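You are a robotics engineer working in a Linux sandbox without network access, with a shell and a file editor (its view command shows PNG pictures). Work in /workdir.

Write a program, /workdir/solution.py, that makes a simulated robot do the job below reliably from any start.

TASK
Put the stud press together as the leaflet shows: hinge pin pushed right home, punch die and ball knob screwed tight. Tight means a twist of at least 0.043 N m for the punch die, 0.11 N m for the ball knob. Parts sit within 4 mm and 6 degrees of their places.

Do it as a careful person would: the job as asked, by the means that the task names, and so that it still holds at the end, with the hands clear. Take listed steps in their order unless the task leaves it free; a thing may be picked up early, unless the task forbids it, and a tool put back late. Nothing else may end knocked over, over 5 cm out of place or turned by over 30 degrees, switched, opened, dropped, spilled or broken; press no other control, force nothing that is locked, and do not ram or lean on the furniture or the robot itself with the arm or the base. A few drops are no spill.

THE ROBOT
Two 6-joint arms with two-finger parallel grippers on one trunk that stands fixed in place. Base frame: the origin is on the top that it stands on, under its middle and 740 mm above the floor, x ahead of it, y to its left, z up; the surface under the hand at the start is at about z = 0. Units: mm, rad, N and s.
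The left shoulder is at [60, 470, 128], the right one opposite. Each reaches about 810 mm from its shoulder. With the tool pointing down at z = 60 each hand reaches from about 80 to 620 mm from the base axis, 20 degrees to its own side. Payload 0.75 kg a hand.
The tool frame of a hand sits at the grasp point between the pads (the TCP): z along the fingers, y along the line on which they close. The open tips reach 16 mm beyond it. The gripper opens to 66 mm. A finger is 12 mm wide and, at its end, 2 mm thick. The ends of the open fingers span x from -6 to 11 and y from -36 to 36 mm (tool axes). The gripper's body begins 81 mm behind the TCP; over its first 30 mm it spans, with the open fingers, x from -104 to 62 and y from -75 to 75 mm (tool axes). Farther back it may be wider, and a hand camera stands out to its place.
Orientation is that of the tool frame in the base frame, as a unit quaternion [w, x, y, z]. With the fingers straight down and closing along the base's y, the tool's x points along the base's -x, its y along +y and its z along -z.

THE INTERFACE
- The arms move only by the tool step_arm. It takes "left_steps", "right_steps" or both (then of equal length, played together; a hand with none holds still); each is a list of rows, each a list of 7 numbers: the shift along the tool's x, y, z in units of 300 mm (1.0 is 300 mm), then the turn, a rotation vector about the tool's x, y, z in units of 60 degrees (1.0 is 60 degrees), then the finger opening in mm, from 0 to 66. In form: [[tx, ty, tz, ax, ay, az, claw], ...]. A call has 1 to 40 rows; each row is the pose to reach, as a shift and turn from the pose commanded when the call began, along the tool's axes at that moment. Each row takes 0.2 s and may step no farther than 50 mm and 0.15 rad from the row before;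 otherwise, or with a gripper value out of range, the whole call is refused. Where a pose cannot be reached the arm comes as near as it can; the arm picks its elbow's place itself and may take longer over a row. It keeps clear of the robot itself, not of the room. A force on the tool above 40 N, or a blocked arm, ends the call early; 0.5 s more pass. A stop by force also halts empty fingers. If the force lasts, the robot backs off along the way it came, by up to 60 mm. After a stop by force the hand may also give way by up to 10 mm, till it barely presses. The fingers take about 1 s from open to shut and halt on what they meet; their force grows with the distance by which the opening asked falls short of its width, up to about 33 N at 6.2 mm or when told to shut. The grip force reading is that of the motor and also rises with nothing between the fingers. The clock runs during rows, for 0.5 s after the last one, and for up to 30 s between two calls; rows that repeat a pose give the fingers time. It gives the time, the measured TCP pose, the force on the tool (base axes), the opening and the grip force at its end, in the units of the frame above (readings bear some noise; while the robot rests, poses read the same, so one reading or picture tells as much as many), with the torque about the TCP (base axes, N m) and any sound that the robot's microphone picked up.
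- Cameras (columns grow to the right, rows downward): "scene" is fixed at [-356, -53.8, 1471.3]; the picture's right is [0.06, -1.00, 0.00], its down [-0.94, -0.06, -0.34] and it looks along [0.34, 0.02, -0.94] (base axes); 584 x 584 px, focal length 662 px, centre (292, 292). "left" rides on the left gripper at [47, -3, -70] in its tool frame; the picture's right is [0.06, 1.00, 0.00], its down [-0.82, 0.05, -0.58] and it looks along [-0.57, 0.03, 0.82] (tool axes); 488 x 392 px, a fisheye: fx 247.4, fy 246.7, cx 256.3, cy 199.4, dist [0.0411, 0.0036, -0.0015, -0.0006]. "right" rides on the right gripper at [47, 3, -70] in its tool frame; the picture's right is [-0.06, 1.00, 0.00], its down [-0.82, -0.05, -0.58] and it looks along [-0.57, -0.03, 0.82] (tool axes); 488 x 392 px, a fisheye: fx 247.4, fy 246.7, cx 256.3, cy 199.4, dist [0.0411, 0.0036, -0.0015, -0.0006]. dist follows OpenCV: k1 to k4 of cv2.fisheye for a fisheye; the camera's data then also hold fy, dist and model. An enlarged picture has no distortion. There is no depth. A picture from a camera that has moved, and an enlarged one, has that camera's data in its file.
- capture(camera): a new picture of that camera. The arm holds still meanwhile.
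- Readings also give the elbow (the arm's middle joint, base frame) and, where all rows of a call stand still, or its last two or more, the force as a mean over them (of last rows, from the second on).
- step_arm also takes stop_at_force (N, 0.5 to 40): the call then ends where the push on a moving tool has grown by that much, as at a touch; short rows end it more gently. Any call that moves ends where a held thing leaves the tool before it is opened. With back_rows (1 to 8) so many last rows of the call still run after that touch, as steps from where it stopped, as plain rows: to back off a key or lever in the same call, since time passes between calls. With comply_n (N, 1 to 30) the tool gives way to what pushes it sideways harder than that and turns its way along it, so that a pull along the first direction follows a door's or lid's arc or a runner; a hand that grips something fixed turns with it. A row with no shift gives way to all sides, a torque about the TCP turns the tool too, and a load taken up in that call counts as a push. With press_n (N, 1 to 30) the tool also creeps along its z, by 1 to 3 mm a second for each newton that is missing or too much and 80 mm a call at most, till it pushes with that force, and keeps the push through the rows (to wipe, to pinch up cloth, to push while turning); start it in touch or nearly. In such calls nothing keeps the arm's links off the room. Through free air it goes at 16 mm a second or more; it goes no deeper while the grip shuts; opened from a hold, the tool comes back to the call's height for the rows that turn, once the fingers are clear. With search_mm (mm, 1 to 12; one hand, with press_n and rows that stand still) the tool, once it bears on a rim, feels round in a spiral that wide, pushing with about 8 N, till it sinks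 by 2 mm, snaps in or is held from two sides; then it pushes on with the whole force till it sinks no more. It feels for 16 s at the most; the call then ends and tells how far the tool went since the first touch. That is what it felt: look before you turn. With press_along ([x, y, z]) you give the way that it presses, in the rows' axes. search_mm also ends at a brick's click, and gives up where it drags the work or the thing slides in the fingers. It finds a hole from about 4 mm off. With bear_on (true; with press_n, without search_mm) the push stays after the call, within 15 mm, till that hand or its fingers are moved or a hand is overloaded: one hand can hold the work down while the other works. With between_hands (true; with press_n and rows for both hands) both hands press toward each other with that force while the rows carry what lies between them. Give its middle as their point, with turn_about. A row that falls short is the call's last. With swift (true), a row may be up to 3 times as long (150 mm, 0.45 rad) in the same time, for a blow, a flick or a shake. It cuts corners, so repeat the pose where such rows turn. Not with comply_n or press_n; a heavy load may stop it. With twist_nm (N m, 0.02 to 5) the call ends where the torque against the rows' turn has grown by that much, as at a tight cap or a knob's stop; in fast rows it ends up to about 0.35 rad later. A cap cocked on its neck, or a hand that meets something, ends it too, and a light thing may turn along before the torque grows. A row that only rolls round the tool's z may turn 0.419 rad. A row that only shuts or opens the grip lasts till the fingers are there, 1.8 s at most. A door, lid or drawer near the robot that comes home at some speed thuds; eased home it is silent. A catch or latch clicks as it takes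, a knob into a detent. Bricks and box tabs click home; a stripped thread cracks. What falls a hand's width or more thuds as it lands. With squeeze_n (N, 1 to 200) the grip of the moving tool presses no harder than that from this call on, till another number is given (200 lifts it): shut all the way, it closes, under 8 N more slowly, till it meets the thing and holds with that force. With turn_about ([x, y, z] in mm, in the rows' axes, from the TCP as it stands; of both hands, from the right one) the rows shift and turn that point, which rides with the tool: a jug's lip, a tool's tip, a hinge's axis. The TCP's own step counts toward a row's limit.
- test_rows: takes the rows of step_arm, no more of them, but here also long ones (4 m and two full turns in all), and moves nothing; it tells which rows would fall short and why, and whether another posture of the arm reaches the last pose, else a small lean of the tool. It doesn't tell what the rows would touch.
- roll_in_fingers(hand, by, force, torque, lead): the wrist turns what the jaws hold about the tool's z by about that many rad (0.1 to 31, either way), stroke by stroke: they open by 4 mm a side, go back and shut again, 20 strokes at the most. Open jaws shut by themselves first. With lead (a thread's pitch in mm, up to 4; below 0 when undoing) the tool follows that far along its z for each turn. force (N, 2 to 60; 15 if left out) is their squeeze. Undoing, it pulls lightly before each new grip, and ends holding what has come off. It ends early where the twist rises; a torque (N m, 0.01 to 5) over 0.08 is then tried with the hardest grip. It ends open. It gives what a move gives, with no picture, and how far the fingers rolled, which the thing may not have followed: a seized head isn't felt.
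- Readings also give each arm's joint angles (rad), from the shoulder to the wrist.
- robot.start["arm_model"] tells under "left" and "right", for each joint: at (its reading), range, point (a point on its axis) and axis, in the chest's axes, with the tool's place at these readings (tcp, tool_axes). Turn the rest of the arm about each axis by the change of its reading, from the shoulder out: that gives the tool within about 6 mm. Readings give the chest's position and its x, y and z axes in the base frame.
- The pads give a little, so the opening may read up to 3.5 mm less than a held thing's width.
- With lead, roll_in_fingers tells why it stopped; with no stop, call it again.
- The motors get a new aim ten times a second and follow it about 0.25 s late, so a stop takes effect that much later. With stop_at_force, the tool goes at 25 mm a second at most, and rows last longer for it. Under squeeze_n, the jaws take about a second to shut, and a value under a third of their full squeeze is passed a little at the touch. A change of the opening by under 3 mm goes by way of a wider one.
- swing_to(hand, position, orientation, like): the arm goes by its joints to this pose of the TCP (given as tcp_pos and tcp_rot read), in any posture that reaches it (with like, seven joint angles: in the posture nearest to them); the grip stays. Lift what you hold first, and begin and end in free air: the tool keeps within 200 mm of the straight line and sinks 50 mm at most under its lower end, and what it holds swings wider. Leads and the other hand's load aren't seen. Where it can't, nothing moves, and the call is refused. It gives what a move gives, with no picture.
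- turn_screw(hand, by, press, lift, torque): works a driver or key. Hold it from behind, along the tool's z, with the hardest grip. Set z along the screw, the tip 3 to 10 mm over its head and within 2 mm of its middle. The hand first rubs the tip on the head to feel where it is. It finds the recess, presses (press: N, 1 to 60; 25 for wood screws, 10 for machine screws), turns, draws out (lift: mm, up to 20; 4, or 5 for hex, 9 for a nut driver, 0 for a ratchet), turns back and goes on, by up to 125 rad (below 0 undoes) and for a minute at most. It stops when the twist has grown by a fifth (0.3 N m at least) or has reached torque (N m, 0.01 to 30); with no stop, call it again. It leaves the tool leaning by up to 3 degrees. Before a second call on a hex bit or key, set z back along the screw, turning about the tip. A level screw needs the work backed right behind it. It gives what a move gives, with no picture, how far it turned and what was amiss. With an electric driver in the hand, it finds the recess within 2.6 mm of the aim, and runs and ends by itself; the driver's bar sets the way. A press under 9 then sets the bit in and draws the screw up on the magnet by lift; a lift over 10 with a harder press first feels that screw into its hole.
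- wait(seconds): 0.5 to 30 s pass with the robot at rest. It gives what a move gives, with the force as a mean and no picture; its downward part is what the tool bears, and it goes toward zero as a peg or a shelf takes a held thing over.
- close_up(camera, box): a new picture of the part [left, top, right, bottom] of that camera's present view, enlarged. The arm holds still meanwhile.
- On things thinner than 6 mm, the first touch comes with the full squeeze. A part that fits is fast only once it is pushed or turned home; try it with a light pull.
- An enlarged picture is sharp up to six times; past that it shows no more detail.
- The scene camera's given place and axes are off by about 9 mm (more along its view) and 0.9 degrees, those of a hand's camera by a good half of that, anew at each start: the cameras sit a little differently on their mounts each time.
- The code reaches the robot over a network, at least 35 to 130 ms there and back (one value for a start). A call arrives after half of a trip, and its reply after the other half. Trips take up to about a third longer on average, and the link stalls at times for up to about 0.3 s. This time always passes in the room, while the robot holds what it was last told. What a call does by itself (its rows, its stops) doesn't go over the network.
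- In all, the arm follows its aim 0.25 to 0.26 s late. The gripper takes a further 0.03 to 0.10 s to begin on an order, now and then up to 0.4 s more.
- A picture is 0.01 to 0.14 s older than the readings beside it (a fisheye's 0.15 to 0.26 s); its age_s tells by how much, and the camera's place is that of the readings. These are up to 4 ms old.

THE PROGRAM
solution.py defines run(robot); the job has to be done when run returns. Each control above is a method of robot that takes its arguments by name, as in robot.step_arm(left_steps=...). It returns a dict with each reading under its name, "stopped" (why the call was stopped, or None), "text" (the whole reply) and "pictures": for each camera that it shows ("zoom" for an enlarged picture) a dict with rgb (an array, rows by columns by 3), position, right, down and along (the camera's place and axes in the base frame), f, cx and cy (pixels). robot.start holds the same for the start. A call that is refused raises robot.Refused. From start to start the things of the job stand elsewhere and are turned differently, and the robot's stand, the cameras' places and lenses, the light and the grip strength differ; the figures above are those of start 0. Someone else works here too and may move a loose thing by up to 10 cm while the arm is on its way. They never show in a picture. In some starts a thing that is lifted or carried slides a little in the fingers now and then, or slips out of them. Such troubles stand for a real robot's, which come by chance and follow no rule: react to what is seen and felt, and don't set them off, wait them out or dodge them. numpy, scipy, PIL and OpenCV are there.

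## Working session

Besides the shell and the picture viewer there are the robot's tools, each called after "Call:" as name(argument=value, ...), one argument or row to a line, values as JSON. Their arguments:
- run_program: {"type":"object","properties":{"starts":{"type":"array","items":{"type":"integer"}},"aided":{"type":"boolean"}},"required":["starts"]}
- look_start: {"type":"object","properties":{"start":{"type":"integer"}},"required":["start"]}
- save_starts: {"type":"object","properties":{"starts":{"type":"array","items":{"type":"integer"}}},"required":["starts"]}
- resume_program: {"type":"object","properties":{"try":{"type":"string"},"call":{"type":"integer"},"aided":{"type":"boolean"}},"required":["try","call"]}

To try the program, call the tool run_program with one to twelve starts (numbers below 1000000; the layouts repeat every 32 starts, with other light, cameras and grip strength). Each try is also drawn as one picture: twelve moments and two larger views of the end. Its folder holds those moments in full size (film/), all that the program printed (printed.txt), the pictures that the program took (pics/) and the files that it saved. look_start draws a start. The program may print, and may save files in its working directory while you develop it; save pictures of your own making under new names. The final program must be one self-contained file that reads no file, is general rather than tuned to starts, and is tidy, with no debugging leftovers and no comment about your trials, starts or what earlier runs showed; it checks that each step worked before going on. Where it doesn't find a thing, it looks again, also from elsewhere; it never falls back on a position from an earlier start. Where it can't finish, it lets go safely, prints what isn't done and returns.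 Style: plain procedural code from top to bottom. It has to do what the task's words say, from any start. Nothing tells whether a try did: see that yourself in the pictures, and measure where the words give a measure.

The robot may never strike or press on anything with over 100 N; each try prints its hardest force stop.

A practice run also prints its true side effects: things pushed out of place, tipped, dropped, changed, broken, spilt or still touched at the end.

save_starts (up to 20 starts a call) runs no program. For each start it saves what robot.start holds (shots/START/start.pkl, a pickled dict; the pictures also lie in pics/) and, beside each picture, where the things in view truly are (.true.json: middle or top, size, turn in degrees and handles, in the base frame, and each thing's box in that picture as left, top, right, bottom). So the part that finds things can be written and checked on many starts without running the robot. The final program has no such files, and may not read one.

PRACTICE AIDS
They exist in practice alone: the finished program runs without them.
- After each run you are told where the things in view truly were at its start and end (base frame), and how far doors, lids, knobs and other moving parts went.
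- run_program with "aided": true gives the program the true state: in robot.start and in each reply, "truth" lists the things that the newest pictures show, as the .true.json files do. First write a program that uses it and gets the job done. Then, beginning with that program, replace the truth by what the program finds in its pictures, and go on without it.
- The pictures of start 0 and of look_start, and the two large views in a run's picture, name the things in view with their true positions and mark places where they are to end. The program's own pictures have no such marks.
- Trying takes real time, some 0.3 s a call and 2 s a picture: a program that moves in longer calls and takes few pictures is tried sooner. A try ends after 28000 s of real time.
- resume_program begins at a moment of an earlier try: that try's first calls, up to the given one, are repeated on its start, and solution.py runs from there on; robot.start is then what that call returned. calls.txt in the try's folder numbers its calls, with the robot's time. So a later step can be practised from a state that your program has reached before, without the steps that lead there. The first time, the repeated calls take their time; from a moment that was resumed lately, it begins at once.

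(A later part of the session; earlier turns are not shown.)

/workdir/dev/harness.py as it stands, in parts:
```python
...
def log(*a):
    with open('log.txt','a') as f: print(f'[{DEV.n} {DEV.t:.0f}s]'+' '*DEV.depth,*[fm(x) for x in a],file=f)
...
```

```bash
cd /workdir && cat src/l_steps.py
```

```text
# ---------------------------------------------------------------- putting the parts in

# Where a tip is tried, in turn, round the spot at which the hole seems to be: along the fingers, and across them.
DITHER = [(0, 0), (0, 0), (1, 0), (-1, 0), (0, 0.7), (0, -0.7), (2, 0), (-2, 0), (1, 1), (-1, -1), (1, -1), (-1, 1)]
PIN_DITHER = [(0, 0), (2, 0), (-2, 0), (0, 0), (3.6, 0), (-3.6, 0), (1, 1), (-1, -1), (1, -1), (-1, 1),
              (2.6, 1), (-2.6, -1), (2.6, -1), (-2.6, 1), (0, 0)]

# The sides, in the frame's axes, from which the knob is watched onto its stud.
KNOB_SIDES = unit([(-0.2, 0.95, 0.25), (-0.5, 0.1, 0.85)])


def tool_for(hand, place, gap=0.0):
    """The tool pose that has the held round part at its place, drawn back along its axis by the gap."""
    T = aimed(place[:3, 2], held_pose(hand)[:3, 0], place[:3, 3])
    return T @ shift(0, 0, gap) @ inv(arms[hand].grip)


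def gap_left(hand):
    """How far the held part still has to go."""
    return off_place(arms[hand].held, held_pose(hand))[1]


def bring(hand, gap):
    """Carries the held part to a gap before its place, spun so that the hand has room for the rest of the way.

    With the knob, the wrist arrives wound back, ready to screw.
    """
    arm = arms[hand]
    tools, cost = rate_place(hand, arm.held, arm.grip, arm.width, (gap, *PARTS[arm.held].gaps))
    if arm.held == "knob":
        cost += 5 * np.abs(rough_joints(hand, tools[:, 0])[:, 5] + 2.4)
    arm.way_out = tools[go_to_best(hand, tools[:, 0], cost), 0]


def hover(hand, place, gap, within=0.5):
    """Holds the round part a gap before its place, right on the axis."""
    settle(hand, tool_for(hand, place, gap), within, 5, 1 - 0.7 * np.abs(place[:3, 2]), arms[hand].grip)


def post_watch(hand, mouth, elevations):
    """Puts the other hand's camera where it sees the held part go in at the mouth, across this hand's line of sight."""
    points = mouth + np.outer([2, 6, 12, 20], place_of(arms[hand].held)[:3, 2])
    go_and_see(other(hand), points, (130, 190), elevations, [arms[hand].held], [dict(hand=hand, q=arms[hand].q)], 80)


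def watch_knob(side):
    """Puts the left hand's camera where it sees the stud from this side."""
    points = apply(place_of("knob"), np.outer([-30, -12, -4, 4, 12], EZ))
    go_and_see("left", points, (140, 200), (5, 70), ["knob", "lever"], side=world["frame"][:3, :3] @ side)


def pictures_of(hand, sight):
    """Enlarged pictures of the ball `sight`, from the cameras that show best how the held part goes in."""
    if arms[hand].held != "knob":
        return [zoom(side, *sight) for side in ([hand] if arms[hand].held == "pin" else HANDS)]
    first = zoom("left", *sight)
    watch_knob(KNOB_SIDES[np.argmin(KNOB_SIDES @ ((camera_pose(first)[:3, 3] - sight[0]) @ world["frame"][:3, :3]))])
    return [first, zoom("left", *sight)]


def line_up(hand, gap, sight):
    """Holds the round part a gap before its place, as the cameras see it. Returns the place to aim at.

    While the ram is above the spring, it is aimed at the spring's middle.
    """
    arm = arms[hand]
    for _ in range(3):
        views = pictures_of(hand, sight)
        anchors, place = gauge(hand, views), place_of(arm.held)
        if arm.held == "ram" and gap > 85:
            place[:2, 3] = follow_spring(views, anchors)
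        miss = offset(held_pose(hand), tool_for(hand, place, gap) @ arm.grip)
        hover(hand, place, gap)
        if norm(np.cross(miss[:3], place[:3, 2])) < 2.5 and norm(miss[3:]) < 0.04:
            break
    return place


def follow_spring(views, anchors):
    """Where the spring's middle stands now."""
    doubt = np.diag([3, 3, 0.3, 0.003, 0.003, 0.01]) ** 2
    world["spring"], share = home_in("spring", views, [world["spring"]], grid(5, 0.8), doubt, *anchors)
    if share < 0.3 or off_place("spring", world["spring"])[0] > 7:
        forget("spring")
        raise Setback("the spring has left its place")
    return world["spring"][:2, 3]


def gap_seen(hand, sight):
    """How far the held part still has to go, as the cameras see it, where the thing that it goes on may give way."""
    arm = arms[hand]
    grips = arm.grip, arm.sure_grip
    gauge(hand, pictures_of(hand, sight))
    gap = gap_left(hand)
    arm.grip, arm.sure_grip = grips
    return gap


def probe(hand, place, mouth, depths):
    """Pushes the held part's tip in by each of the depths in turn. Tells whether it followed."""
    for depth in depths:
        slide(hand, tool_for(hand, place, mouth - depth), 2)
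        if gap_left(hand) > mouth - 2.2 - (depth - depths[0]):
            return False
    return True


def thread_in(hand, mouth, depths, sight):
    """Gets the held part's tip into the hole that it meets at the gap `mouth`, trying until it goes in."""
    name = arms[hand].held
    for x, y in PIN_DITHER if name == "pin" else DITHER:
        place = line_up(hand, mouth + 4, sight)
        if x or y:
            sideways = aimed(place[:3, 2], tool_pose(hand)[:3, 2])[:3, :2]
            place = moved(place, *sideways @ (x, y))
            hover(hand, place, mouth + 4)
        if probe(hand, place, mouth, depths) and (name != "knob" or gap_seen(hand, sight) < mouth - 1.8):
            return
        slide(hand, moved(tool_pose(hand), *(mouth + 5 - gap_left(hand)) * place[:3, 2]), 2.5, lean=True)
    raise Setback(f"the {name} does not go in")


def feed(hand, gaps):
    """Moves the held part on along its axis, and makes sure that it follows."""
    for gap in gaps:
        slide(hand, tool_for(hand, place_of(arms[hand].held), gap), 2.5)
        if gap_left(hand) > gap + 5:
            raise Setback(f"the {arms[hand].held} sticks")


def confirm(name, short=2.5):
    """Looks whether a part that was let go sits at its place."""
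    locate(name)
    if not in_place(name, short):
        raise Setback(f"the {name} does not sit right")


def screw_home(hand, start, squeeze, twist, lead, plenty):
    """Turns what is between the fingers clockwise, stroke by stroke from the tool pose `start`, until it is tight.

    It is tight when it has met the twist again and again, or when it has been given more turn (`plenty`, in rad)
    than its thread can take and drags between the pads. The hand follows by `lead` mm a turn.
    """
    arm, firm, drags = arms[hand], 0, []
    holding, arm.held, arm.way_out = arm.held, None, back(start, 40)
    for _ in range(24):
        if not holding:
            roll(hand, rough_joints(hand, start)[5] - arm.q[5])
            settle(hand, start, 1.0, 3)
            set_fingers(hand, 0, lean=True, squeeze_n=squeeze)
        if arm.gap < arm.wide - 24:
            raise Setback("there is nothing to turn between the fingers")
        before, holding = arm.q[5], False
        met = "torque" in (roll(hand, 2.7 - before, 0.1, twist_nm=twist)["stopped"] or "")
        turned = arm.q[5] - before
        drags.append(abs(arm.torque @ tool_pose(hand)[:3, 2]))
        open_up(hand)
        firm, plenty = (firm + 1 + (turned < 0.9)) * met, plenty - turned
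        if firm >= 4 or plenty < (0 if np.mean(drags[-3:]) > np.mean(drags[:3]) + 0.055 else -20):
            return
        start = back(start, -lead * turned / (2 * np.pi))
    raise Setback("the thread does not come tight")


def fit_cup():
    hand, mouth = fetch("cup"), apply(world["frame"], ANVIL_TOP * EZ)
    bring(hand, 24)
    post_watch(hand, mouth, (5, 35))
    thread_in(hand, 15, [6], (mouth + 8 * EZ, 38))
    feed(hand, (4, -0.5))
    let_go(hand)
    confirm("cup")


def fit_spring():
    hand, mouth = fetch("spring"), place_of("spring")[:3, 3]
    bring(hand, 18)
    post_watch(hand, mouth, (35, 55))
    line_up(hand, 6, (mouth + 12 * EZ, 40))
    slide(hand, tool_for(hand, place_of("spring"), -1.5), 2.5)
    let_go(hand)
    confirm("spring")


def fit_ram():
    hand, seat = fetch("ram"), place_of("spring")[:3, 3]
    bring(hand, 108)
    post_watch(hand, seat + 30 * EZ, (28, 48))
    thread_in(hand, 87.7, [4.5, 9], (seat + 44 * EZ, 50))
    slide(hand, moved(tool_pose(hand), z=68 - gap_left(hand)), 2)
    slide(hand, tool_for(hand, place_of("ram"), 64), 2)
    thread_in(hand, 57.7, [4.5, 9], (seat + 20 * EZ, 50))
    feed(hand, (40, 28, 15, 1))
    let_go(hand)
    note_frame(world["frame"])
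    confirm("ram")


def ram_lift(hand):
    """How far the ram stands above its place, as the hand over it sees it."""
    T = place_of("ram")
    view = zoom(hand, apply(T, (0, 0, 80)), 45)
    doubt = np.diag([0.5, 0.5, 4, 0.004, 0.004, 0.03]) ** 2
    seen, _ = home_in("ram", [view], [T], np.outer(np.arange(-2, 13, 0.8), EZ), doubt, *anchored([view], "frame"))
    return seen[2, 3] - T[2, 3]


def fit_punch():
    """One hand holds the punch die up into the ram; the other turns the ram down onto it."""
    place, engaged = place_of("punch"), in_place("punch", 6)
    if engaged:
        hand = PARTS["punch"].hand
        take(hand, "punch", *stage("punch"))
    else:
        hand = fetch("punch")
        bring(hand, 16)
        post_watch(hand, place[:3, 3] - 8.5 * EZ, (5, 35))
        line_up(hand, 13, (place[:3, 3] - 14 * EZ, 38))
    turner = other(hand)
    tools = world["ram"] @ SPINS @ back(across(92, 0), 6)
    leaning = turn(unit(np.cross(tools[0, :3, 3] - SHOULDER[turner], EZ)), 10 * DEG)
    leaning = pose(leaning[:3, :3] @ tools[:, :3, :3], tools[:, :3, 3])
    cost = rate_poses(turner, approach(leaning), surroundings(turner, ["ram"]), 40, want=8, need=0.5)
    best = np.argmin(cost + np.abs(rough_joints(turner, tools)[:, 5]))
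    tool = last_look(turner, "ram", leaning[best], 40)[1] @ inv(world["ram"]) @ tools[best]
    if not engaged:
        slide(hand, tool_for(hand, place, 4), 2)
        hover(hand, place, 4)
        for radius in (1.2, 2, 2.8, 3.6, None):
            if ram_lift(turner) < 2.5:
                break
            if radius is None:
                raise Setback("the punch does not go in")
            circle(hand, tool_for(hand, place, 4), EZ, radius)
    slide(hand, moved(tool_pose(hand), z=gap_left(hand) + 1), 2)
    arms[turner].wide, arms[turner].way_out = 40, tool_pose(turner)
    reach_in(turner, moved(tool, z=2))
    arms[hand].held, arms[hand].way_out = None, back(tool_pose(hand), 40)
    world["punch"] = place
    start = moved(tool, z=2) @ turn(EZ, -2.6 - arms[turner].q[5])
    screw_home(turner, start, 200, 0.12, 0, 30)
    withdraw(turner)
    let_go(hand)
    park(turner)
    refind_frame(hand, world["frame"])
    confirm("punch", 1.2)


def watch_lever(side, elevations):
    """A picture from the left hand, from this side, of the held lever's eye and of the hinge."""
    hinge = apply(world["frame"], HINGE)
    if side is not None:
        points = apply(world["frame"], HINGE + [[0, 0, 15], [0, 0, 25], [20, 0, 25], [-14, 0, 8]])
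        go_and_see("left", points, (140, 200), elevations, ["lever"], side=world["frame"][:3, :3] @ side)
    return zoom("left", [hinge + 10 * EZ, apply(held_pose("right"), (85, 0, 0))], 30)


def slot_lever(hand, place):
    """Gets the held lever's eye down between the cheeks, dipping it by a turn of the wrist."""
    arm = arms[hand]
    bring(hand, 50)
    slide(hand, moved(place, z=28) @ inv(arm.grip), 8)
    settle(hand, moved(place, z=27) @ inv(arm.grip), 1.5, 3, pivot=arm.grip)
    for count, aside in enumerate((0, 0, 0.4, 0, -0.4, 0.8, 0, -0.8, 1.2, 0, -1.2, 0.4)):
        sides = [(None, None)] if count % 3 else [(EY, (5, 35)), ((-0.8, 0, 0.6), (20, 60))]
        gauge(hand, [watch_lever(*side) for side in sides])
        above = moved(place @ shift(0, 0, aside), z=27) @ inv(arm.grip)
        settle(hand, above, 0.3, 6, 0.15 + 0.85 * np.abs(place[:3, 2]), arm.grip)
        tool = tool_pose(hand)
        dip = -12.5 / np.cross(tool[:3, 2], (held_pose(hand) - tool)[:3, 3])[2]
        roll(hand, dip, 0.03)
        if held_pose(hand)[2, 3] < place[2, 3] + 18.5 and abs(arm.torque @ tool[:3, 2]) < 0.3:
            slide(hand, moved(place, z=1) @ inv(arm.grip), 2, pivot=arm.grip)
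            if gap_left(hand) < 6:
                return
            slide(hand, above, 3, lean=True, pivot=arm.grip)
        else:
            roll(hand, -dip, 0.05)
    raise Setback("the lever does not go between the cheeks")


def work_pin_in(hand):
    """Pushes the held pin on, too lightly to tip the frame, and twists it to and fro so that it does not bind."""
    place, beat, goal = place_of("pin"), np.arange(1, 33), arms[hand].goal
    twists = place @ turn(EZ, 0.14 * np.sin(beat * np.pi / 4)) @ inv(place)
    aims = [pushing(hand, tool, -4 * place[:3, 2], tool[:3, 3]) for tool in twists @ tool_for(hand, place, gap_left(hand) - 2)]
    drive(hand, goal + (aims - goal) * np.minimum(beat / 4, 1)[:, None], lean=True)


def run_pin_through(holder, pinner, place):
    """Works the pin through the lever's eye and the far cheek. Where it stalls, the eye is led round in a circle."""
    for radius in (1.5, 1.5, 1.5, 2.5, 2.5, 3.5, 3.5, 4.5, 2.5, 2.5):
        gap = gap_left(pinner)
        if gap > 5:
            work_pin_in(pinner)
        if gap < 12:
            return
        if gap_left(pinner) > gap - 2:
            circle(holder, place @ inv(arms[holder].grip), place[:3, 2], radius)
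    raise Setback("the pin does not go through the lever")


def fit_lever():
    """One hand holds the lever between the cheeks; the other runs the hinge pin through them."""
    locate("pin")
    pin_tool, pin_grasp = stage("pin")
    holder, pinner = fetch("lever"), PARTS["pin"].hand
    place, hinge = place_of("lever") @ turn(EZ, 2 * DEG), apply(world["frame"], HINGE)
    slot_lever(holder, place)
    take(pinner, "pin", pin_tool, pin_grasp)
    lift(pinner)
    for side in (EY, None, None):
        gauge(holder, [watch_lever(side, (0, 25))])
        miss = norm((held_pose(holder) - place)[:3, 3] @ place[:3, :2])
        settle(holder, place @ inv(arms[holder].grip), 0.6, 5, pivot=arms[holder].grip)
        if miss < 1.5:
            break
    bring(pinner, 55)
    thread_in(pinner, 38.6, [9], (hinge + np.outer([-8, 78], place_of("pin")[:3, 2]), 20))
    run_pin_through(holder, pinner, place)
    let_go(pinner)
    let_go(holder)
    confirm("lever")


def fit_pin():
    """Pushes the hinge pin right home with the shut fingertips."""
    hand, place = PARTS["pin"].hand, place_of("pin")
    for push in (8, 10, 12):
        if not in_place("pin", 26):
            break
        tools = (place @ shift(0, 0, 56.2) @ SPINS[:, None] @ across(0, [0, 15, -15]) @ shift(0, 0, -16)).reshape(-1, 4, 4)
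        ways = np.stack([moved(tools, *gap * place[:3, 2]) for gap in (35, 0)], 1)
        cost = rate_poses(hand, ways, surroundings(hand, ["pin"]), 0, want=10, need=0)
        arms[hand].way_out, tool = ways[go_to_best(hand, ways[:, 0], cost, opening=0)]
        near = moved(tool, *(off_place("pin", world["pin"])[1] + 6) * place[:3, 2])
        slide(hand, near, 6)
        settle(hand, near, 1.0, 3)
        slide(hand, moved(tool, *-push * place[:3, 2]), 2)
        withdraw(hand)
        world["pin"] = place
        locate("pin")
        if in_place("pin", 1.0):
            return
    raise Setback("the pin is not home")


def show_hole(hand):
    """Shows the held knob to the other hand's camera and notes where its hole is. Tells how far that is off the tool's axis."""
    arm, watcher = arms[hand], other(hand)
    poses = aimed(unit((0.2, 1, 0.35)), -EZ, (300, -130, 340)) @ SPINS
    go_to_best(hand, poses, rate_poses(hand, poses[:, None], surroundings(hand), load=load_of(hand)))
    T = held_pose(hand)
    go_and_see(watcher, [T[:3, 3] + 16 * tool_pose(hand)[:3, 2]], (130, 170), (5, 40), ["knob"], side=tool_pose(hand)[:3, 2])
    view = zoom(watcher, T[:3, 3], 32)
    shifts = grid(10, 1, facing(camera_pose(view), T[:3, 3]))
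    seen, _ = home_in("knob", [view], [T], shifts, np.diag([4, 4, 4, 0.002, 0.002, 0.002]) ** 2, slack=0.1)
    hole = find_hole(view, seen[:3, 3], tool_pose(hand)[:3, 1])
    hole = tool_pose(hand)[:3, 1] if hole is None else hole
    arm.grip = arm.sure_grip = inv(tool_pose(hand)) @ aimed(-hole, T[:3, 0], T[:3, 3])
    return angle_between(hole, tool_pose(hand)[:3, 2])


def knob_stroke(hand, point):
    """The tool pose, at this point and along the stud, from which a long stroke starts with the fingers level."""
    tools = aimed(-place_of("knob")[:3, 2], np.array([EZ, -EZ]), point)
    wrist = rough_joints(hand, tools)[:, 5]
    return tools[np.argmin(np.where(wrist > -2.9, wrist, np.inf))]


def reach_for_knob(hand):
    """Puts the open fingers round the knob on its stud. Returns the tool pose."""
    park(other(hand))
    tool, _ = last_look(hand, "knob", knob_stroke(hand, apply(world["knob"], 3 * EZ)), 46)
    arms[hand].wide, arms[hand].way_out = 46, back(tool, 45)
    reach_in(hand, tool)
    return tool


def swing_straight(hand):
    """Swings the lever by its knob, about the hinge, into the frame's middle plane."""
    hinge = world["frame"] @ shift(*HINGE)
    swing = hinge @ turn(EZ, -azimuth((inv(hinge) @ place_of("knob"))[:3, 3])) @ inv(hinge)
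    slide(hand, swing @ tool_pose(hand, arms[hand].goal), 1.5, lean=True, rest=1)
    note_frame(world["frame"])


def fit_knob():
    hand = PARTS["knob"].hand
    if in_place("knob", 10):
        start = reach_for_knob(hand)
    else:
        fetch("knob")
        if show_hole(hand) > 9 * DEG:
            raise Setback("the knob's hole points aside")
        bring(hand, 40)
        slide(hand, tool_for(hand, place_of("knob"), 21), 5)
        watch_knob(KNOB_SIDES[0])
        thread_in(hand, 11.3, [8], (apply(place_of("knob"), -2 * EZ), 45))
        swing_straight(hand)
        arms[hand].wide, world["knob"] = 46, place_of("knob")
        start = knob_stroke(hand, tool_for(hand, world["knob"], 6.5)[:3, 3])
    screw_home(hand, start, PARTS["knob"].squeeze, 0.14, 1.0, 56)
    withdraw(hand)
    confirm("knob", 4)


def lever_sway(hand):
    """Notes how the lever stands, and tells how far its knob is beside the frame's middle plane."""
    place = place_of("lever")
    park(other(hand))
    views, axes = two_views(hand, "lever", place, 25, (30, 80)), np.kron(np.eye(2), place[:3, :3])
    doubt = axes @ np.diag([0.5, 0.5, 0.5, 0.005, 0.03, 0.002]) ** 2 @ axes.T
    T, share = home_in("lever", views, place @ SWAYS, grid(4, 1.3, place, range(-3, 4)), doubt, *anchored(views, "frame", 0.01))
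    if share < 0.4:
        raise Setback("the lever cannot be made out")
    world["lever"] = T
    world["knob"] = place_of("knob")
    return abs((inv(world["frame"]) @ world["knob"])[1, 3])


def straighten_lever():
    """Sees to it that the lever is left in the middle of its play."""
    hand = PARTS["knob"].hand
    for limit in (2, 2.2, 2.5, 3):
        if lever_sway(hand) < limit:
            return
        reach_for_knob(hand)
        set_fingers(hand, 0, squeeze_n=PARTS["knob"].squeeze)
        swing_straight(hand)
        let_go(hand)
    raise Setback("the lever does not stand straight")


# ---------------------------------------------------------------- the job

STEPS = {"cup": fit_cup, "spring": fit_spring, "ram": fit_ram, "punch": fit_punch, "lever": fit_lever, "pin": fit_pin,
         "knob": fit_knob}
SIDES = {"left": (["die tray", "cup", "spring", "ram", "punch", "pin"], (150, 230, 0)),
         "right": (["lever tray", "lever", "knob"], (130, -210, 0))}


def look_round():
    """Finds the frame, learns the arms' errors from it, and finds all the other things."""
    if "leaflet" not in world:
        park("right")
        find_frame("left")
        for hand in HANDS:
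            study_frame(hand, 6)
            park(hand)
        find_leaflet()
    for hand, (names, centre) in SIDES.items():
        names = [name for name in names if name not in world and (name not in mislaid or "tray" in name)]
        if names:
            seek(hand, names, np.array(centre))


def assemble():
    """Does whatever is left of the job."""
    look_round()
    if not mounted:
        set_frame()
    for name, step in STEPS.items():
        if name not in mounted:
            locate(name)
            if name in ("punch", "pin", "knob") or not in_place(name):
                step()
            mounted.append(name)
            note_frame(world["frame"])
    straighten_lever()
    # Screwing the knob on works the pin loose.
    mounted.remove("pin")
    locate("pin")
    fit_pin()
    mounted.append("pin")


def run(robot):
    link.robot = robot
    take_readings(robot.start)
    for hand in HANDS:
        as_view(hand, robot.start["pictures"][hand])
    finish(robot)


def finish(robot):
    for attempt in range(16):
        try:
            if attempt:
                clear_hands()
                if "leaflet" in world:
                    refind_frame("left", world["frame"])
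            assemble()
            clear_hands()
            print("The stud press is put together.")
            return
        except (Setback, robot.Refused) as trouble:
            print("Setback:", trouble)
    try:
        clear_hands()
    except (Setback, robot.Refused) as trouble:
        print("Setback:", trouble)
    print("Not done:", ", ".join(name for name in STEPS if name not in mounted) or "the last checks")
```

```bash
cd /workdir && grep -n ">> fit_knob" runs/052_start105/log.txt; awk '/>> fit_knob/{f=1} f' runs/052_start105/log.txt | grep -v "fit lever\|anchors_for" | cut -c1-230 | head -90; tail -5 runs/052_start105/calls.txt
```

```text
531:[708 1546s] >> fit_knob
605:[777 1696s] >> fit_knob
[708 1546s] >> fit_knob
[708 1546s]  choose_grasp ['knob', 12.8, [0.0, 50, 'tool z', [0.0, 0.0, -1.0]]]
[708 1546s]  >> take right knob
[710 1549s]        fit knob [710] 0.85 moved [-0.3, -0.3, -0.0, 0.0, -0.0, -0.0]
[713 1554s]  take [29.2, 21.8]
[717 1568s]       fit knob [717] 1.0 moved [0.3, -1.6, -1.1, -0.1, 0.0, -0.0]
[717 1568s]  find_hole [0.18, 0.93, 0.33]
[717 1568s]  show_hole 0.22
[717 1568s]  >> bring right 40
[720 1580s]  >> thread_in right 11.3 [8] [[310.4, -120.2, 263.7], 45]
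[723 1585s]        fit knob [721, 723] 0.85 moved [0.1, -0.9, 1.4, -0.0, -0.0, 0.0]
[723 1585s]   gauge knob aside 9.9 gap 22.4 tilt 2.4 lag [-0.4 -0.1 -1.2] fingers 29.2
[725 1589s]   hover knob aside 0.4 gap 15.2 tilt 0.3 lag [0.1 0.3 0.1] fingers 29.2
[728 1595s]        fit knob [726, 728] 0.78 moved [-0.1, 1.5, 0.9, -0.0, 0.0, 0.0]
[728 1595s]   gauge knob aside 1.8 gap 14.4 tilt 0.3 lag [0.6 1.  0.1] fingers 29.2
[732 1600s]   hover knob aside 0.9 gap 15.3 tilt 0.4 lag [ 0.1 -0.9 -0.2] fingers 29.2
[733 1603s]   probe [True, 'knob aside 1.2 gap 6.8 tilt 0.5 lag [-2.7  1.1 -2.2] fingers 29.2']
[736 1609s]        fit knob [734, 736] 0.72 moved [0.0, -0.8, -0.6, -0.0, -0.0, 0.0]
[736 1609s]        fit knob [734, 736] 0.79 moved [0.0, -0.8, -0.5, -0.3, -0.1, 0.3]
[736 1609s]   gauge knob aside 0.2 gap 7.1 tilt 0.1 lag [-2.5  1.2 -2.4] fingers 29.2
[736 1609s]   gap_seen 7.06
[736 1609s]  thread_in knob aside 0.9 gap 6.8 tilt 0.1 lag [-2.5  1.2 -2.4] fingers 29.2
[736 1609s]  swing from [146.7, -10.9, 265.5] TRUE [310.0, -136.0, 269.0] in frame [154.3, -13.2, 269.0] yaw -23.0 tilt 61 tcp [155.3, -11.4, 268.6]
[738 1613s]  swung TRUE [318.0, -129.0, 269.0] in frame [155.2, -2.6, 269.0] yaw -20.0 tilt 61 tcp [155.8, -0.7, 268.2]
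[738 1613s]  >> screw_home right 24 0.14 1.0 56
[739 1618s]      > step_arm {'twist_nm': 0.14} stopped in row 23 (right hand): the torque grew by the amount asked; the commanded pose is now the measured one []
[739 1618s]   roll ['right', 5.19, 'q5', 0.26, 'T', 0.08, 'gap', 29.2, 21.4, 'tcp', [151.9, 0.5, 273.1]]
[742 1623s]   roll ['right', -2.03, 'q5', -1.77, 'T', 0.1, 'gap', 46.2, 0.0, 'tcp', [152.6, -0.1, 272.1]]
[747 1634s]      > step_arm {'twist_nm': 0.14} stopped in row 20 (right hand): the torque grew by the amount asked; the commanded pose is now the measured one []
[747 1634s]   roll ['right', 4.47, 'q5', 0.23, 'T', 0.13, 'gap', 28.8, 21.6, 'tcp', [152.4, 0.1, 271.2]]
[750 1638s]   roll ['right', -1.99, 'q5', -1.76, 'T', 0.06, 'gap', 45.8, 0.2, 'tcp', [152.6, -0.1, 270.5]]
[753 1646s]      > step_arm {'twist_nm': 0.14} stopped in row 20 (right hand): the torque grew by the amount asked; the commanded pose is now the measured one []
[753 1646s]   roll ['right', 4.47, 'q5', 0.26, 'T', 0.12, 'gap', 28.3, 20.9, 'tcp', [152.2, 0.3, 270.7]]
[756 1650s]   roll ['right', -2.03, 'q5', -1.76, 'T', 0.09, 'gap', 46.5, 0.0, 'tcp', [152.2, -0.3, 270.2]]
[759 1660s]      > step_arm {'twist_nm': 0.14} stopped in row 20 (right hand): the torque grew by the amount asked; the commanded pose is now the measured one []
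[759 1660s]   roll ['right', 4.47, 'q5', 0.23, 'T', 0.13, 'gap', 29.2, 19.4, 'tcp', [153.0, -1.1, 270.0]]
[762 1664s]  >> locate knob
[767 1676s]        fit knob [765, 767] 0.97 moved [3.5, -2.9, 2.6, -0.0, -0.0, 0.0]
[767 1676s]        fit knob [765, 767] 0.97 moved [-0.3, 0.6, -0.3, -0.0, -0.0, 0.0]
[767 1676s]        fit knob [765, 767] 0.97 moved [-4.1, 4.2, -3.2, -0.0, -0.0, 0.0]
[767 1676s]   inspect ['knob', True, [[317.0, -122.9, 267.6], 'z', [0.64, -0.6, 0.48], 'aside 0.3 gap 5.3 tilt 0.0', 'TRUE [320.0, -126.0, 269.0] in frame [154.5, 0.9, 269.0] yaw -154.0 tilt 61']]
[767 1676s]  !!! SETBACK the knob does not sit right whole>fit_knob>confirm>_sb
[767 1676s] >> clear_hands
[772 1686s] search_frame [True, 0.84, [171.5, 14.1], -43.99]
[772 1686s] >> locate knob
[777 1696s]       fit knob [775, 777] 0.94 moved [3.5, -2.9, 2.6, -0.0, -0.0, 0.0]
[777 1696s]       fit knob [775, 777] 0.92 moved [-0.3, 0.7, -0.3, -0.0, -0.0, 0.0]
[777 1696s]       fit knob [775, 777] 0.94 moved [-4.2, 4.1, -3.2, 0.0, -0.0, 0.0]
[777 1696s]  inspect ['knob', True, [[316.8, -123.1, 267.7], 'z', [0.64, -0.6, 0.48], 'aside 0.3 gap 5.2 tilt 0.0', 'TRUE [320.0, -126.0, 269.0] in frame [154.5, 0.9, 269.0] yaw -154.0 tilt 61']]
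[777 1696s] >> fit_knob
[777 1696s]  >> reach_for_knob right
[779 1700s]        fit knob [779] 1.0 moved [-0.4, -0.3, 0.1, -0.0, -0.0, -0.0]
[786 1708s]  >> screw_home right 24 0.14 1.0 56
[787 1709s]   roll ['right', -0.01, 'q5', -1.76, 'T', 0.09, 'gap', 45.8, 0.0, 'tcp', [154.5, 1.1, 269.8]]
[789 1719s]      > step_arm {'twist_nm': 0.14} stopped in row 20 (right hand): the torque grew by the amount asked; the commanded pose is now the measured one []
[789 1719s]   roll ['right', 4.46, 'q5', 0.31, 'T', 0.08, 'gap', 30.1, 19.3, 'tcp', [152.6, 0.3, 272.4]]
[792 1724s]   roll ['right', -2.07, 'q5', -1.76, 'T', 0.07, 'gap', 46.0, 0.0, 'tcp', [152.7, -0.5, 271.9]]
[797 1736s]      > step_arm {'twist_nm': 0.14} stopped in row 21 (right hand): the torque grew by the amount asked; the commanded pose is now the measured one []
[797 1736s]   roll ['right', 4.45, 'q5', 0.33, 'T', 0.11, 'gap', 29.2, 21.2, 'tcp', [151.2, -0.5, 274.3]]
[800 1740s]   roll ['right', -2.09, 'q5', -1.76, 'T', 0.08, 'gap', 46.2, 0.1, 'tcp', [151.3, -0.6, 273.4]]
[805 1753s]      > step_arm {'twist_nm': 0.14} stopped in row 20 (right hand): the torque grew by the amount asked; the commanded pose is now the measured one []
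[805 1753s]   roll ['right', 4.45, 'q5', 0.28, 'T', 0.09, 'gap', 29.4, 19.0, 'tcp', [151.9, 0.3, 272.9]]
[808 1758s]   roll ['right', -2.04, 'q5', -1.75, 'T', 0.07, 'gap', 45.5, 0.1, 'tcp', [152.1, 0.4, 272.7]]
[813 1769s]      > step_arm {'twist_nm': 0.14} stopped in row 21 (right hand): the torque grew by the amount asked; the commanded pose is now the measured one []
[813 1769s]   roll ['right', 4.45, 'q5', 0.3, 'T', 0.11, 'gap', 29.9, 21.2, 'tcp', [151.1, 2.0, 274.1]]
[816 1773s]  >> locate knob
[820 1782s]        fit knob [818, 820] 0.92 moved [2.6, -2.1, 2.1, 0.0, -0.0, 0.0]
[820 1782s]        fit knob [818, 820] 0.92 moved [-1.2, 1.4, -0.7, 0.0, -0.0, 0.0]
[820 1782s]        fit knob [818, 820] 0.92 moved [-4.9, 4.9, -3.5, 0.0, -0.0, 0.0]
[820 1782s]   inspect ['knob', True, [[314.7, -123.6, 266.8], 'z', [0.63, -0.61, 0.48], 'aside 0.4 gap 4.0 tilt 0.0', 'TRUE [317.0, -126.0, 268.0] in frame [152.4, -1.1, 268.0] yaw 62.0 tilt 61']]
[820 1782s] CHECKPOINT knob call 820 real 2809 cpu 238
[820 1782s] >> straighten_lever
[824 1792s]       fit frame [822] 0.82 moved [0.7, 0.9, -0.2, 0.1, -0.1, 0.4]
[824 1792s]       fit frame [824] 0.85 moved [-0.6, 1.1, 0.7, 0.2, -0.1, 0.3]
[824 1792s]  lever_sway [1.43, [147.1, -1.4, 265.7], 'TRUE [317.0, -126.0, 268.0] in frame [152.4, -1.1, 268.0] yaw 62.0 tilt 61']
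[824 1792s] >> locate pin
[829 1804s]       fit frame [827] 0.85 moved [0.2, 1.0, 1.6, 0.1, -0.0, 0.2]
[829 1804s]       fit frame [829] 0.68 moved [0.7, 1.9, 1.6, 0.0, 0.0, 0.1]
[829 1804s]       fit pin [827, 829] 0.76 moved [1.1, 0.8, 0.4, 0.5, 0.2, -0.6]
[829 1804s]       fit pin [827, 829] 0.77 moved [-0.7, -0.9, 0.4, 0.5, 0.3, -0.7]
[829 1804s]       fit pin [827, 829] 0.78 moved [-2.4, -2.7, 0.4, 0.4, 0.3, -0.7]
[829 1804s]  inspect ['pin', True, [[172.6, 22.6, 198.8], 'z', [0.7, 0.71, 0.0], 'aside 0.5 gap 1.4 tilt 0.7', 'TRUE [175.0, 22.0, 199.0] in frame [-52.6, 6.7, 199.0] yaw 135.0 tilt 90']]
[829 1804s] >> fit_pin
[835 1817s]  >> locate pin
[839 1829s]        fit frame [837] 0.82 moved [0.1, 0.9, 0.5, 0.1, -0.0, 0.2]
[839 1829s]        fit frame [839] 0.75 moved [-0.7, 0.9, -0.2, -0.0, 0.1, 0.2]
[839 1829s]        fit pin [837, 839] 0.74 moved [0.6, -0.1, 0.3, 0.7, -0.5, 0.2]
[839 1829s]        fit pin [837, 839] 0.68 moved [-1.2, -1.8, 0.8, 0.1, 0.1, -0.3]
[839 1829s]        fit pin [837, 839] 0.28 moved [0.5, 1.0, 1.2, 0.2, 0.3, 0.3]
[839 1829s]   inspect ['pin', True, [[171.8, 21.9, 199.0], 'z', [0.69, 0.72, 0.02], 'aside 0.6 gap 0.3 tilt 0.9', 'TRUE [174.0, 21.0, 199.0] in frame [-52.6, 5.3, 199.0] yaw 135.0 tilt 90']]
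839 1828.7 s close_up
840 1831.2 s step_arm
841 1832.4 s step_arm
842 1837.5 s step_arm
843 1837.6 s capture
```

```bash
cd /workdir && python3 - <<'E'
import glob,re
for f in sorted(glob.glob('runs/05[012]_*/log.txt')):
    out=[];on=False;met=False;prev=None
    for l in open(f):
        if '>> screw_home' in l:
            on=True; out=[l.split('screw_home')[1].split()[0][0]+l.split('screw_home')[1].split()[1]]; met=False
        elif on and 'torque grew' in l: met=True
        elif on and ' roll [' in l:
            r=eval(l.split(' roll ')[1])
            if r[1]>0.2 and r[7]<40 and r[8]>5: out.append(f"{r[3]:.1f}{'*' if met else ''}/{int(round(r[5]*100))}")
            met=False
        elif on and ' inspect ' in l:
            on=False; g=re.search(r'gap (\S+)',l).group(1); t=re.search(r'in frame (\[.*?\])',l)
            if out[0]=='r24': print(f[5:-8].replace('_start','_'),' '.join(out[1:]),'| gap',g,t and t.group(1))
E
sed -n 1,200p src/f_motion.py
```

```text
050_0 2.7/-13 2.7/-11 2.7/-11 2.7/-15 2.7/-15 2.7/-12 2.7/-6 2.7/-10 0.0*/9 -1.2*/21 -1.6*/17 | gap 0.8 [148.8, 3.0, 266.0]
050_11 2.7/-12 2.7/-13 2.7/-14 2.7/-15 2.7/-13 2.7/-17 2.7/-12 2.7/-15 -0.4*/13 -1.7*/24 -1.7*/24 | gap -0.0 [148.0, 1.8, 265.0]
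050_14 2.7/-9 2.7/-15 2.7/-8 2.7/-9 2.7/-13 2.7/-10 2.7/-10 2.7/-12 -0.4*/12 -1.7*/20 -1.7*/18 | gap 2.1 [149.5, -2.7, 265.0]
050_3 2.7/-13 2.7/-12 2.7/-11 2.7/-10 2.7/-10 2.7/-12 2.7/-11 2.7/-7 0.1*/5 -1.7*/13 -1.7*/20 | gap -0.8 [148.7, 1.2, 266.0]
050_33 2.7/-13 2.7/-14 2.7/-17 2.7/-15 2.7/-17 2.7/-13 2.7/-11 2.7/-12 -0.4*/7 -1.7*/22 -1.7*/20 | gap -0.7 [148.5, 0.8, 265.0]
050_34 2.7/-11 2.7/-11 2.7/-13 2.7/-12 2.7/-14 2.7/-13 2.7/-10 2.7/-11 0.1*/15 -1.7*/18 -1.6*/18 | gap -0.5 [148.4, 0.8, 265.0]
050_36 2.7/-14 2.7/-10 2.7/-11 2.7/-9 2.7/-12 2.7/-14 2.7/-12 2.7/-10 -1.3*/9 -1.8*/18 | gap 0.1 [148.8, 4.2, 265.0]
050_38 2.7/-10 2.7/-7 2.7/-11 2.7/-9 2.7/-12 2.7/-14 2.7/-11 2.7/-7 0.2*/10 -1.7*/28 -1.6*/21 | gap 0.8 [148.4, -1.0, 265.0]
050_42 2.7/-7 2.7/-12 2.7/-13 2.7/-11 2.7/-16 2.7/-10 2.7/-11 2.7/-10 0.0*/10 -1.6*/15 -1.7*/26 | gap 1.8 [148.3, -1.4, 265.0]
050_44 2.7/-11 2.7/-7 2.7/-6 2.7/-10 2.7/-11 2.7/-10 2.7/-13 2.7/-10 0.0*/9 -1.7*/15 -1.6*/16 | gap -0.4 [148.0, 1.8, 266.0]
050_47 2.7/-15 2.7/-11 2.7/-12 2.7/-13 2.7/-9 2.7/-10 2.7/-14 2.7/-15 -0.4*/9 -1.6*/10 -1.7*/22 | gap -1.8 [149.1, 3.4, 265.0]
050_5 2.7/-10 2.7/-9 2.7/-15 2.7/-13 2.7/-7 2.7/-13 2.7/-13 2.7/-14 -0.5*/13 -1.7*/23 -1.7*/25 | gap -0.5 [148.5, -0.6, 265.0]
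051_64 2.7/-9 2.7/-12 2.7/-13 2.7/-11 2.7/-18 2.7/-10 2.7/-10 2.7/-12 0.2*/12 -1.5*/13 -1.5*/8 | gap 1.9 [148.8, -3.4, 265.0]
051_65 2.7/-10 2.7/-12 2.7/-11 2.7/-14 2.7/-17 2.7/-12 2.7/-18 2.7/-16 -0.5*/9 -1.7*/22 -1.7*/17 | gap 0.1 [148.5, 0.8, 265.0]
051_67 2.7/-14 2.7/-14 2.7/-15 2.7/-8 2.7/-10 2.7/-10 2.7/-12 2.7/-10 -0.8*/12 -1.6*/13 -1.7*/18 | gap 0.5 [148.4, 7.2, 266.0]
051_68 2.7/-12 2.7/-12 2.7/-10 2.7/-8 2.7/-11 2.7/-11 2.7/-10 2.7/-11 -1.3*/7 -1.7*/15 | gap 0.4 [148.6, -0.6, 265.0]
051_70 2.7/-11 2.7/-10 2.7/-12 2.7/-12 2.7/-10 2.7/-11 2.7/-15 2.7/-11 -0.1*/9 -1.6*/10 -1.7*/25 | gap -0.3 [148.5, -2.4, 265.0]
051_71 2.7/-7 2.7/-10 2.7/-10 2.7/-12 2.7/-10 2.7/-8 2.7/-12 2.7/-7 -0.8*/11 -1.6*/9 -1.7*/14 | gap 0.1 [147.8, 3.2, 265.0]
051_72 2.7/-9 2.7/-9 2.7/-10 2.7/-8 2.7/-9 2.7/-10 2.7/-9 2.7/-11 -0.4*/7 -1.7*/12 -1.7*/15 | gap -0.4 [148.0, 1.8, 266.0]
051_73 2.7/-15 2.7/-14 2.7/-15 2.7/-13 2.7/-9 2.7/-16 2.7/-12 2.7/-13 -0.5*/12 -1.6*/5 -1.5*/11 | gap 0.1 [148.8, -3.4, 265.0]
051_74 2.7/-10 2.7/-8 2.7/-9 2.7/-9 2.7/-8 2.7/-10 2.7/-12 2.7/-10 -0.1*/9 -1.6*/14 -1.6*/11 | gap -0.4 [148.3, -2.8, 265.0]
052_102 2.7/-8 2.7/-11 2.7/-10 2.7/-10 2.7/-10 2.7/-11 2.7/-11 2.7/-10 -0.1*/7 -1.7*/20 -1.6*/17 | gap 0.0 [148.5, 0.8, 266.0]
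052_105 0.3*/8 0.2*/13 0.3*/12 0.2*/13 | gap 5.3 [154.5, 0.9, 269.0]
052_105 0.3*/8 0.3*/11 0.3*/9 0.3*/11 | gap 4.0 [152.4, -1.1, 268.0]
052_109 2.7/-15 2.7/-12 2.7/-13 2.7/-8 2.7/-19 2.7/-9 2.7/-10 2.7/-11 -1.0*/9 -1.3*/25 | gap 0.5 [148.1, 0.4, 265.0]
052_110 2.7/-13 2.7/-14 2.7/-14 2.7/-11 2.7/-10 2.7/-14 2.7/-10 2.7/-10 2.7/-12 1.5*/11 -1.6*/9 -1.6*/12 | gap 0.1 [149.1, -3.1, 265.0]
052_96 2.7/-15 2.7/-10 2.7/-12 2.7/-13 2.7/-15 2.7/-15 2.7/-14 2.7/-14 -0.2*/11 -1.6*/13 -1.7*/21 | gap 0.4 [148.7, 1.2, 265.0]
052_98 2.7/-9 2.7/-9 2.7/-14 2.7/-12 2.7/-13 2.7/-11 2.7/-14 2.7/-18 0.0*/9 -1.6*/22 -1.6*/16 | gap -0.3 [148.6, 2.6, 265.0]


# ---------------------------------------------------------------- moving

class Setback(Exception):
    """A step did not work out."""


link = SimpleNamespace(robot=None, dice=np.random.default_rng(0))


def take_readings(reply):
    for hand, arm in arms.items():
        arm.q = motor_angles(hand, reply)
        arm.goal = getattr(arm, "goal", arm.q)
        arm.gap, arm.squeeze = reply[hand + "_finger_gap"], reply[hand + "_finger_force"]
        arm.force, arm.torque = np.array(reply[hand + "_contact_force"]), np.array(reply[hand + "_torque"])
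    return reply


def send(hand, rows, **options):
    """Moves one arm, and makes sure that both hands still have what they held."""
    reply, mover = take_readings(link.robot.step_arm(**{hand + "_steps": rows}, **options)), arms[hand]
    if reply["stopped"]:
        mover.goal, mover.play = mover.q, np.zeros(6)
    for side, arm in arms.items():
        told = side == hand and "left the tool" in (reply["stopped"] or "")
        if arm.held and (told or arm.gap < arm.width - 5):
            name, arm.held = arm.held, None
            mover.goal = mover.goal if reply["stopped"] else mover.q
            mislaid[name] = tool_pose(side) @ arm.grip
            raise Setback(f"the {name} slipped out of the {side} hand")
    return reply


def give(hand, q):
    """How far each joint sags under the arm's weight, and half the width of the band in which friction holds it."""
    elbow, wrist, T = arm_points(hand, q)
    fore, tool = unit(wrist - elbow), T[:3, 2]
    wrist_loads = -np.cross([fore, unit(np.cross(fore, tool)), tool], 6.4 * tool - 1.6 * T[:3, 0])[:, 2]
    elbow, wrist, tip = (np.array([elbow, wrist, T[:3, 3]]) - SHOULDER[hand]) @ heading(q[0]) / 1000
    upper, lower = 0.7 * elbow + 1.2 * wrist + 0.5 * tip, 1.2 * wrist + 0.5 * tip - 1.7 * elbow
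    sag = np.array([0, 24 * upper, 20 * lower, *wrist_loads])
    band = np.array([5.0, 3.0 + 10 * abs(upper), 4.8 + 6 * abs(lower), 3.0, 2.6, 5.0])
    return sag / 1000, band * arms[hand].drag / 1000


def motor_aim(hand, q, play):
    """What the motors must be told, to stand at q with their friction taken up by so much."""
    sag, band = give(hand, q)
    return q - sag + play * band


def rows_between(start, poses, opening):
    steps = inv(start) @ poses
    return np.column_stack([steps[:, :3, 3] / 300, rotvec(steps) / (60 * DEG), [opening] * len(steps)]).tolist()


def drive(hand, path, opening=None, rest=0, lean=False, **options):
    """Leads the motors through the postures of `path`, one a row, making up for each joint's sag and friction.

    The path counts from where the arm stands; with `lean`, from where it was last sent,
    so that a push on something stays on.
    """
    arm = arms[hand]
    arm.opening = float(np.clip(arm.opening if opening is None else opening, 0, 66))
    if not lean:
        arm.play = np.clip(arm.play + 0.6 * (arm.goal - arm.q) / give(hand, arm.q)[1], -1, 1)
        arm.goal = arm.q
    aims, play, path = [motor_aim(hand, arm.goal, arm.play)], arm.play, list(path) or [arm.goal if lean else arm.q]
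    for q in path + path[-1:] * rest:
        play, arm.goal = np.clip(play + (q - arm.goal) / 5e-4, -1, 1), q
        aim = motor_aim(hand, q, play)
        step = offset(ideal_pose(hand, aims[-1]), ideal_pose(hand, aim))
        aims += list(np.linspace(aims[-1], aim, int(max(norm(step[:3]) / 46, norm(step[3:]) / 0.138)) + 2)[1:])
    arm.play, arm.swing, poses = play, play - arm.play, ideal_pose(hand, np.array(aims))
    for first in range(0, len(poses) - 1, 40):
        reply = send(hand, rows_between(poses[first], poses[first + 1:first + 41], arm.opening), **options)
        if reply["stopped"]:
            break
    return reply


def relax(hand):
    """Takes the strain off the arm without moving it: each motor aims at the middle of its friction."""
    arm = arms[hand]
    poses = ideal_pose(hand, np.linspace(motor_aim(hand, arm.goal, arm.play), motor_aim(hand, arm.q, 0), 3))
    arm.goal, arm.play = arm.q, np.zeros(6)
    send(hand, rows_between(poses[0], poses[1:], arm.opening))


def pushing(hand, T, force, point):
    """The posture to aim at, so that the soft arm has its tool at T and pushes with this force (N) at this point."""
    q = exact_joints(hand, T)
    rates = carry(point - T[:3, 3]) @ chain_pose(hand, q, arms[hand].errors)[1][:, JOINT_LINKS]
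    return q + force @ rates[:3] / 1000 / STIFFNESS


def load_of(hand):
    return (arms[hand].held, arms[hand].grip) if arms[hand].held else None


def paced(hand, corners, solids):
    """Rows along straight lines in joint space that start and end gently and pass the solids slowly."""
    fine = np.vstack([corners[:1]] + [np.linspace(a, b, 41)[1:] for a, b in zip(corners, corners[1:])])
    poses = ideal_pose(hand, fine)
    steps = offset(poses[:-1], poses[1:])
    cost = np.max([norm(steps[:, :3]) / 38, norm(steps[:, 3:]) / 0.115, np.abs(np.diff(fine, axis=0)).max(1) / 0.17], 0)
    cost *= 1 + 2 * ramp(clearance(hand, fine[1:], solids, load=load_of(hand)), 30, 12)
    done = np.append(0, np.cumsum(cost + 1e-9))
    count = int(done[-1] + 2.2)
    speed = np.minimum(np.minimum(np.arange(count) + 1, count - np.arange(count)) / 2.5, 1)
    marks = np.cumsum(speed) / speed.sum() * done[-1]
    return np.stack([np.interp(marks, done, column) for column in fine.T], 1)


def side_step(hand, q):
    """A random posture near q, mostly higher up or drawn back."""
    dice, T = link.dice, ideal_pose(hand, q)
    kind, size = dice.integers(5), dice.uniform(0.3, 1.5)
    if kind == 0:
        return ideal_joints(hand, moved(back(T, 50 * size), z=dice.uniform(0, 30)))
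    if kind == 1:
        return ideal_joints(hand, moved(T, *size * dice.normal((0, 0, 60), 30)))
    if kind == 2:
        return q + size * dice.normal((0, -0.15, 0, 0, 0, 0), 0.04)
    if kind == 3:
        return q + size * dice.normal((0, -0.1, 0, 0, 0, 0), (0.12, 0.12, 0.15, 0.3, 0.3, 0.5))
    return q + (dice.uniform(JOINT_LOW, JOINT_HIGH) - q) * 0.3 * size


def find_route(hand, start, end, solids):
    """Corners of a way through joint space that keeps clear of the solids, or None."""
    room = min(joint_room(hand, start), 0) - 0.03
    ends = clearance(hand, [start, end], solids, load=load_of(hand))
    scale, margin = np.array([600, 600, 500, 220, 220, 110]), 22

    def free(a, b):
        q = np.linspace(a, b, int(norm((b - a) * scale) / 16) + 2)
        need = [gap - 2 + 0.004 * margin * np.maximum(norm((q - tip) * scale) - 25, 0) for gap, tip in zip(ends, (start, end))]
        need = np.minimum(np.minimum(*need), margin)
        return np.all(joint_room(hand, q) > room) and all(
            np.all(clearance(hand, q[part], solids, load=load_of(hand)) > need[part])
            for part in (slice(None, None, -4), slice(None)))

    if free(start, end):
        return [start, end]
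    trees = [[[start]], [[end]]]
    for count in range(900):
        margin = 22 - count / 75
        grown, facing = trees[count % 2], trees[1 - count % 2]
        base = grown[link.dice.integers(len(grown))]
        q = side_step(hand, base[-1])
        if free(base[-1], q):
            grown.append(base + [q])
            for branch in sorted(facing, key=lambda way: norm((way[-1] - q) * scale))[:2]:
                if free(q, branch[-1]):
                    route = grown[-1] + branch[::-1]
                    route = route[::-1] if count % 2 else route
                    for i in range(len(route) - 2, 0, -1):
                        if free(route[i - 1], route[i + 1]):
                            del route[i]
                    return route
    return None


def go_to_best(hand, poses, cost, skip=(), opening=None, rest=0):
    """Travels through free air to the cheapest pose that there is a way to, and tells which it was."""
    solids = surroundings(hand, skip)
    arms[hand].opening = arms[hand].opening if opening is None else opening
    for i in np.argsort(cost)[:5]:
        route = np.isfinite(cost[i]) and find_route(hand, arms[hand].q, exact_joints(hand, poses[i]), solids)
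        if route:
            reply = drive(hand, paced(hand, np.array(route), solids), rest=rest)
            if reply["stopped"]:
                raise Setback(f"the {hand} arm was stopped on its way: {reply['stopped']}")
            return i
    raise Setback(f"the {hand} arm has no free way")


def travel(hand, target, **options):
    go_to_best(hand, [target], [0], **options)


def line(hand, start, end, step, pivot=np.eye(4)):
    """Postures in which a point of the tool goes straight from one pose to another."""
    a, b = start @ pivot, end @ pivot
    d = offset(a, b)
    count = int(max(norm(d[:3]) / step, norm(d[3:]) / min(0.1, step / 150))) + 1
    return [exact_joints(hand, between(a, b, (k + 1) / count) @ inv(pivot)) for k in range(count)]


def slide(hand, target, step=10.0, lean=False, pivot=np.eye(4), **options):
    """Goes straight to a pose, by so many mm a row."""
    start = tool_pose(hand, arms[hand].goal if lean else None)
    return drive(hand, line(hand, start, target, step, pivot), lean=lean, **options)


def settle(hand, target, within=0.8, tries=6, weights=(1, 1, 1), pivot=np.eye(4)):
    """Corrects the arm until a point of the tool rests at the target, leaving alone the joints that are right.
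```

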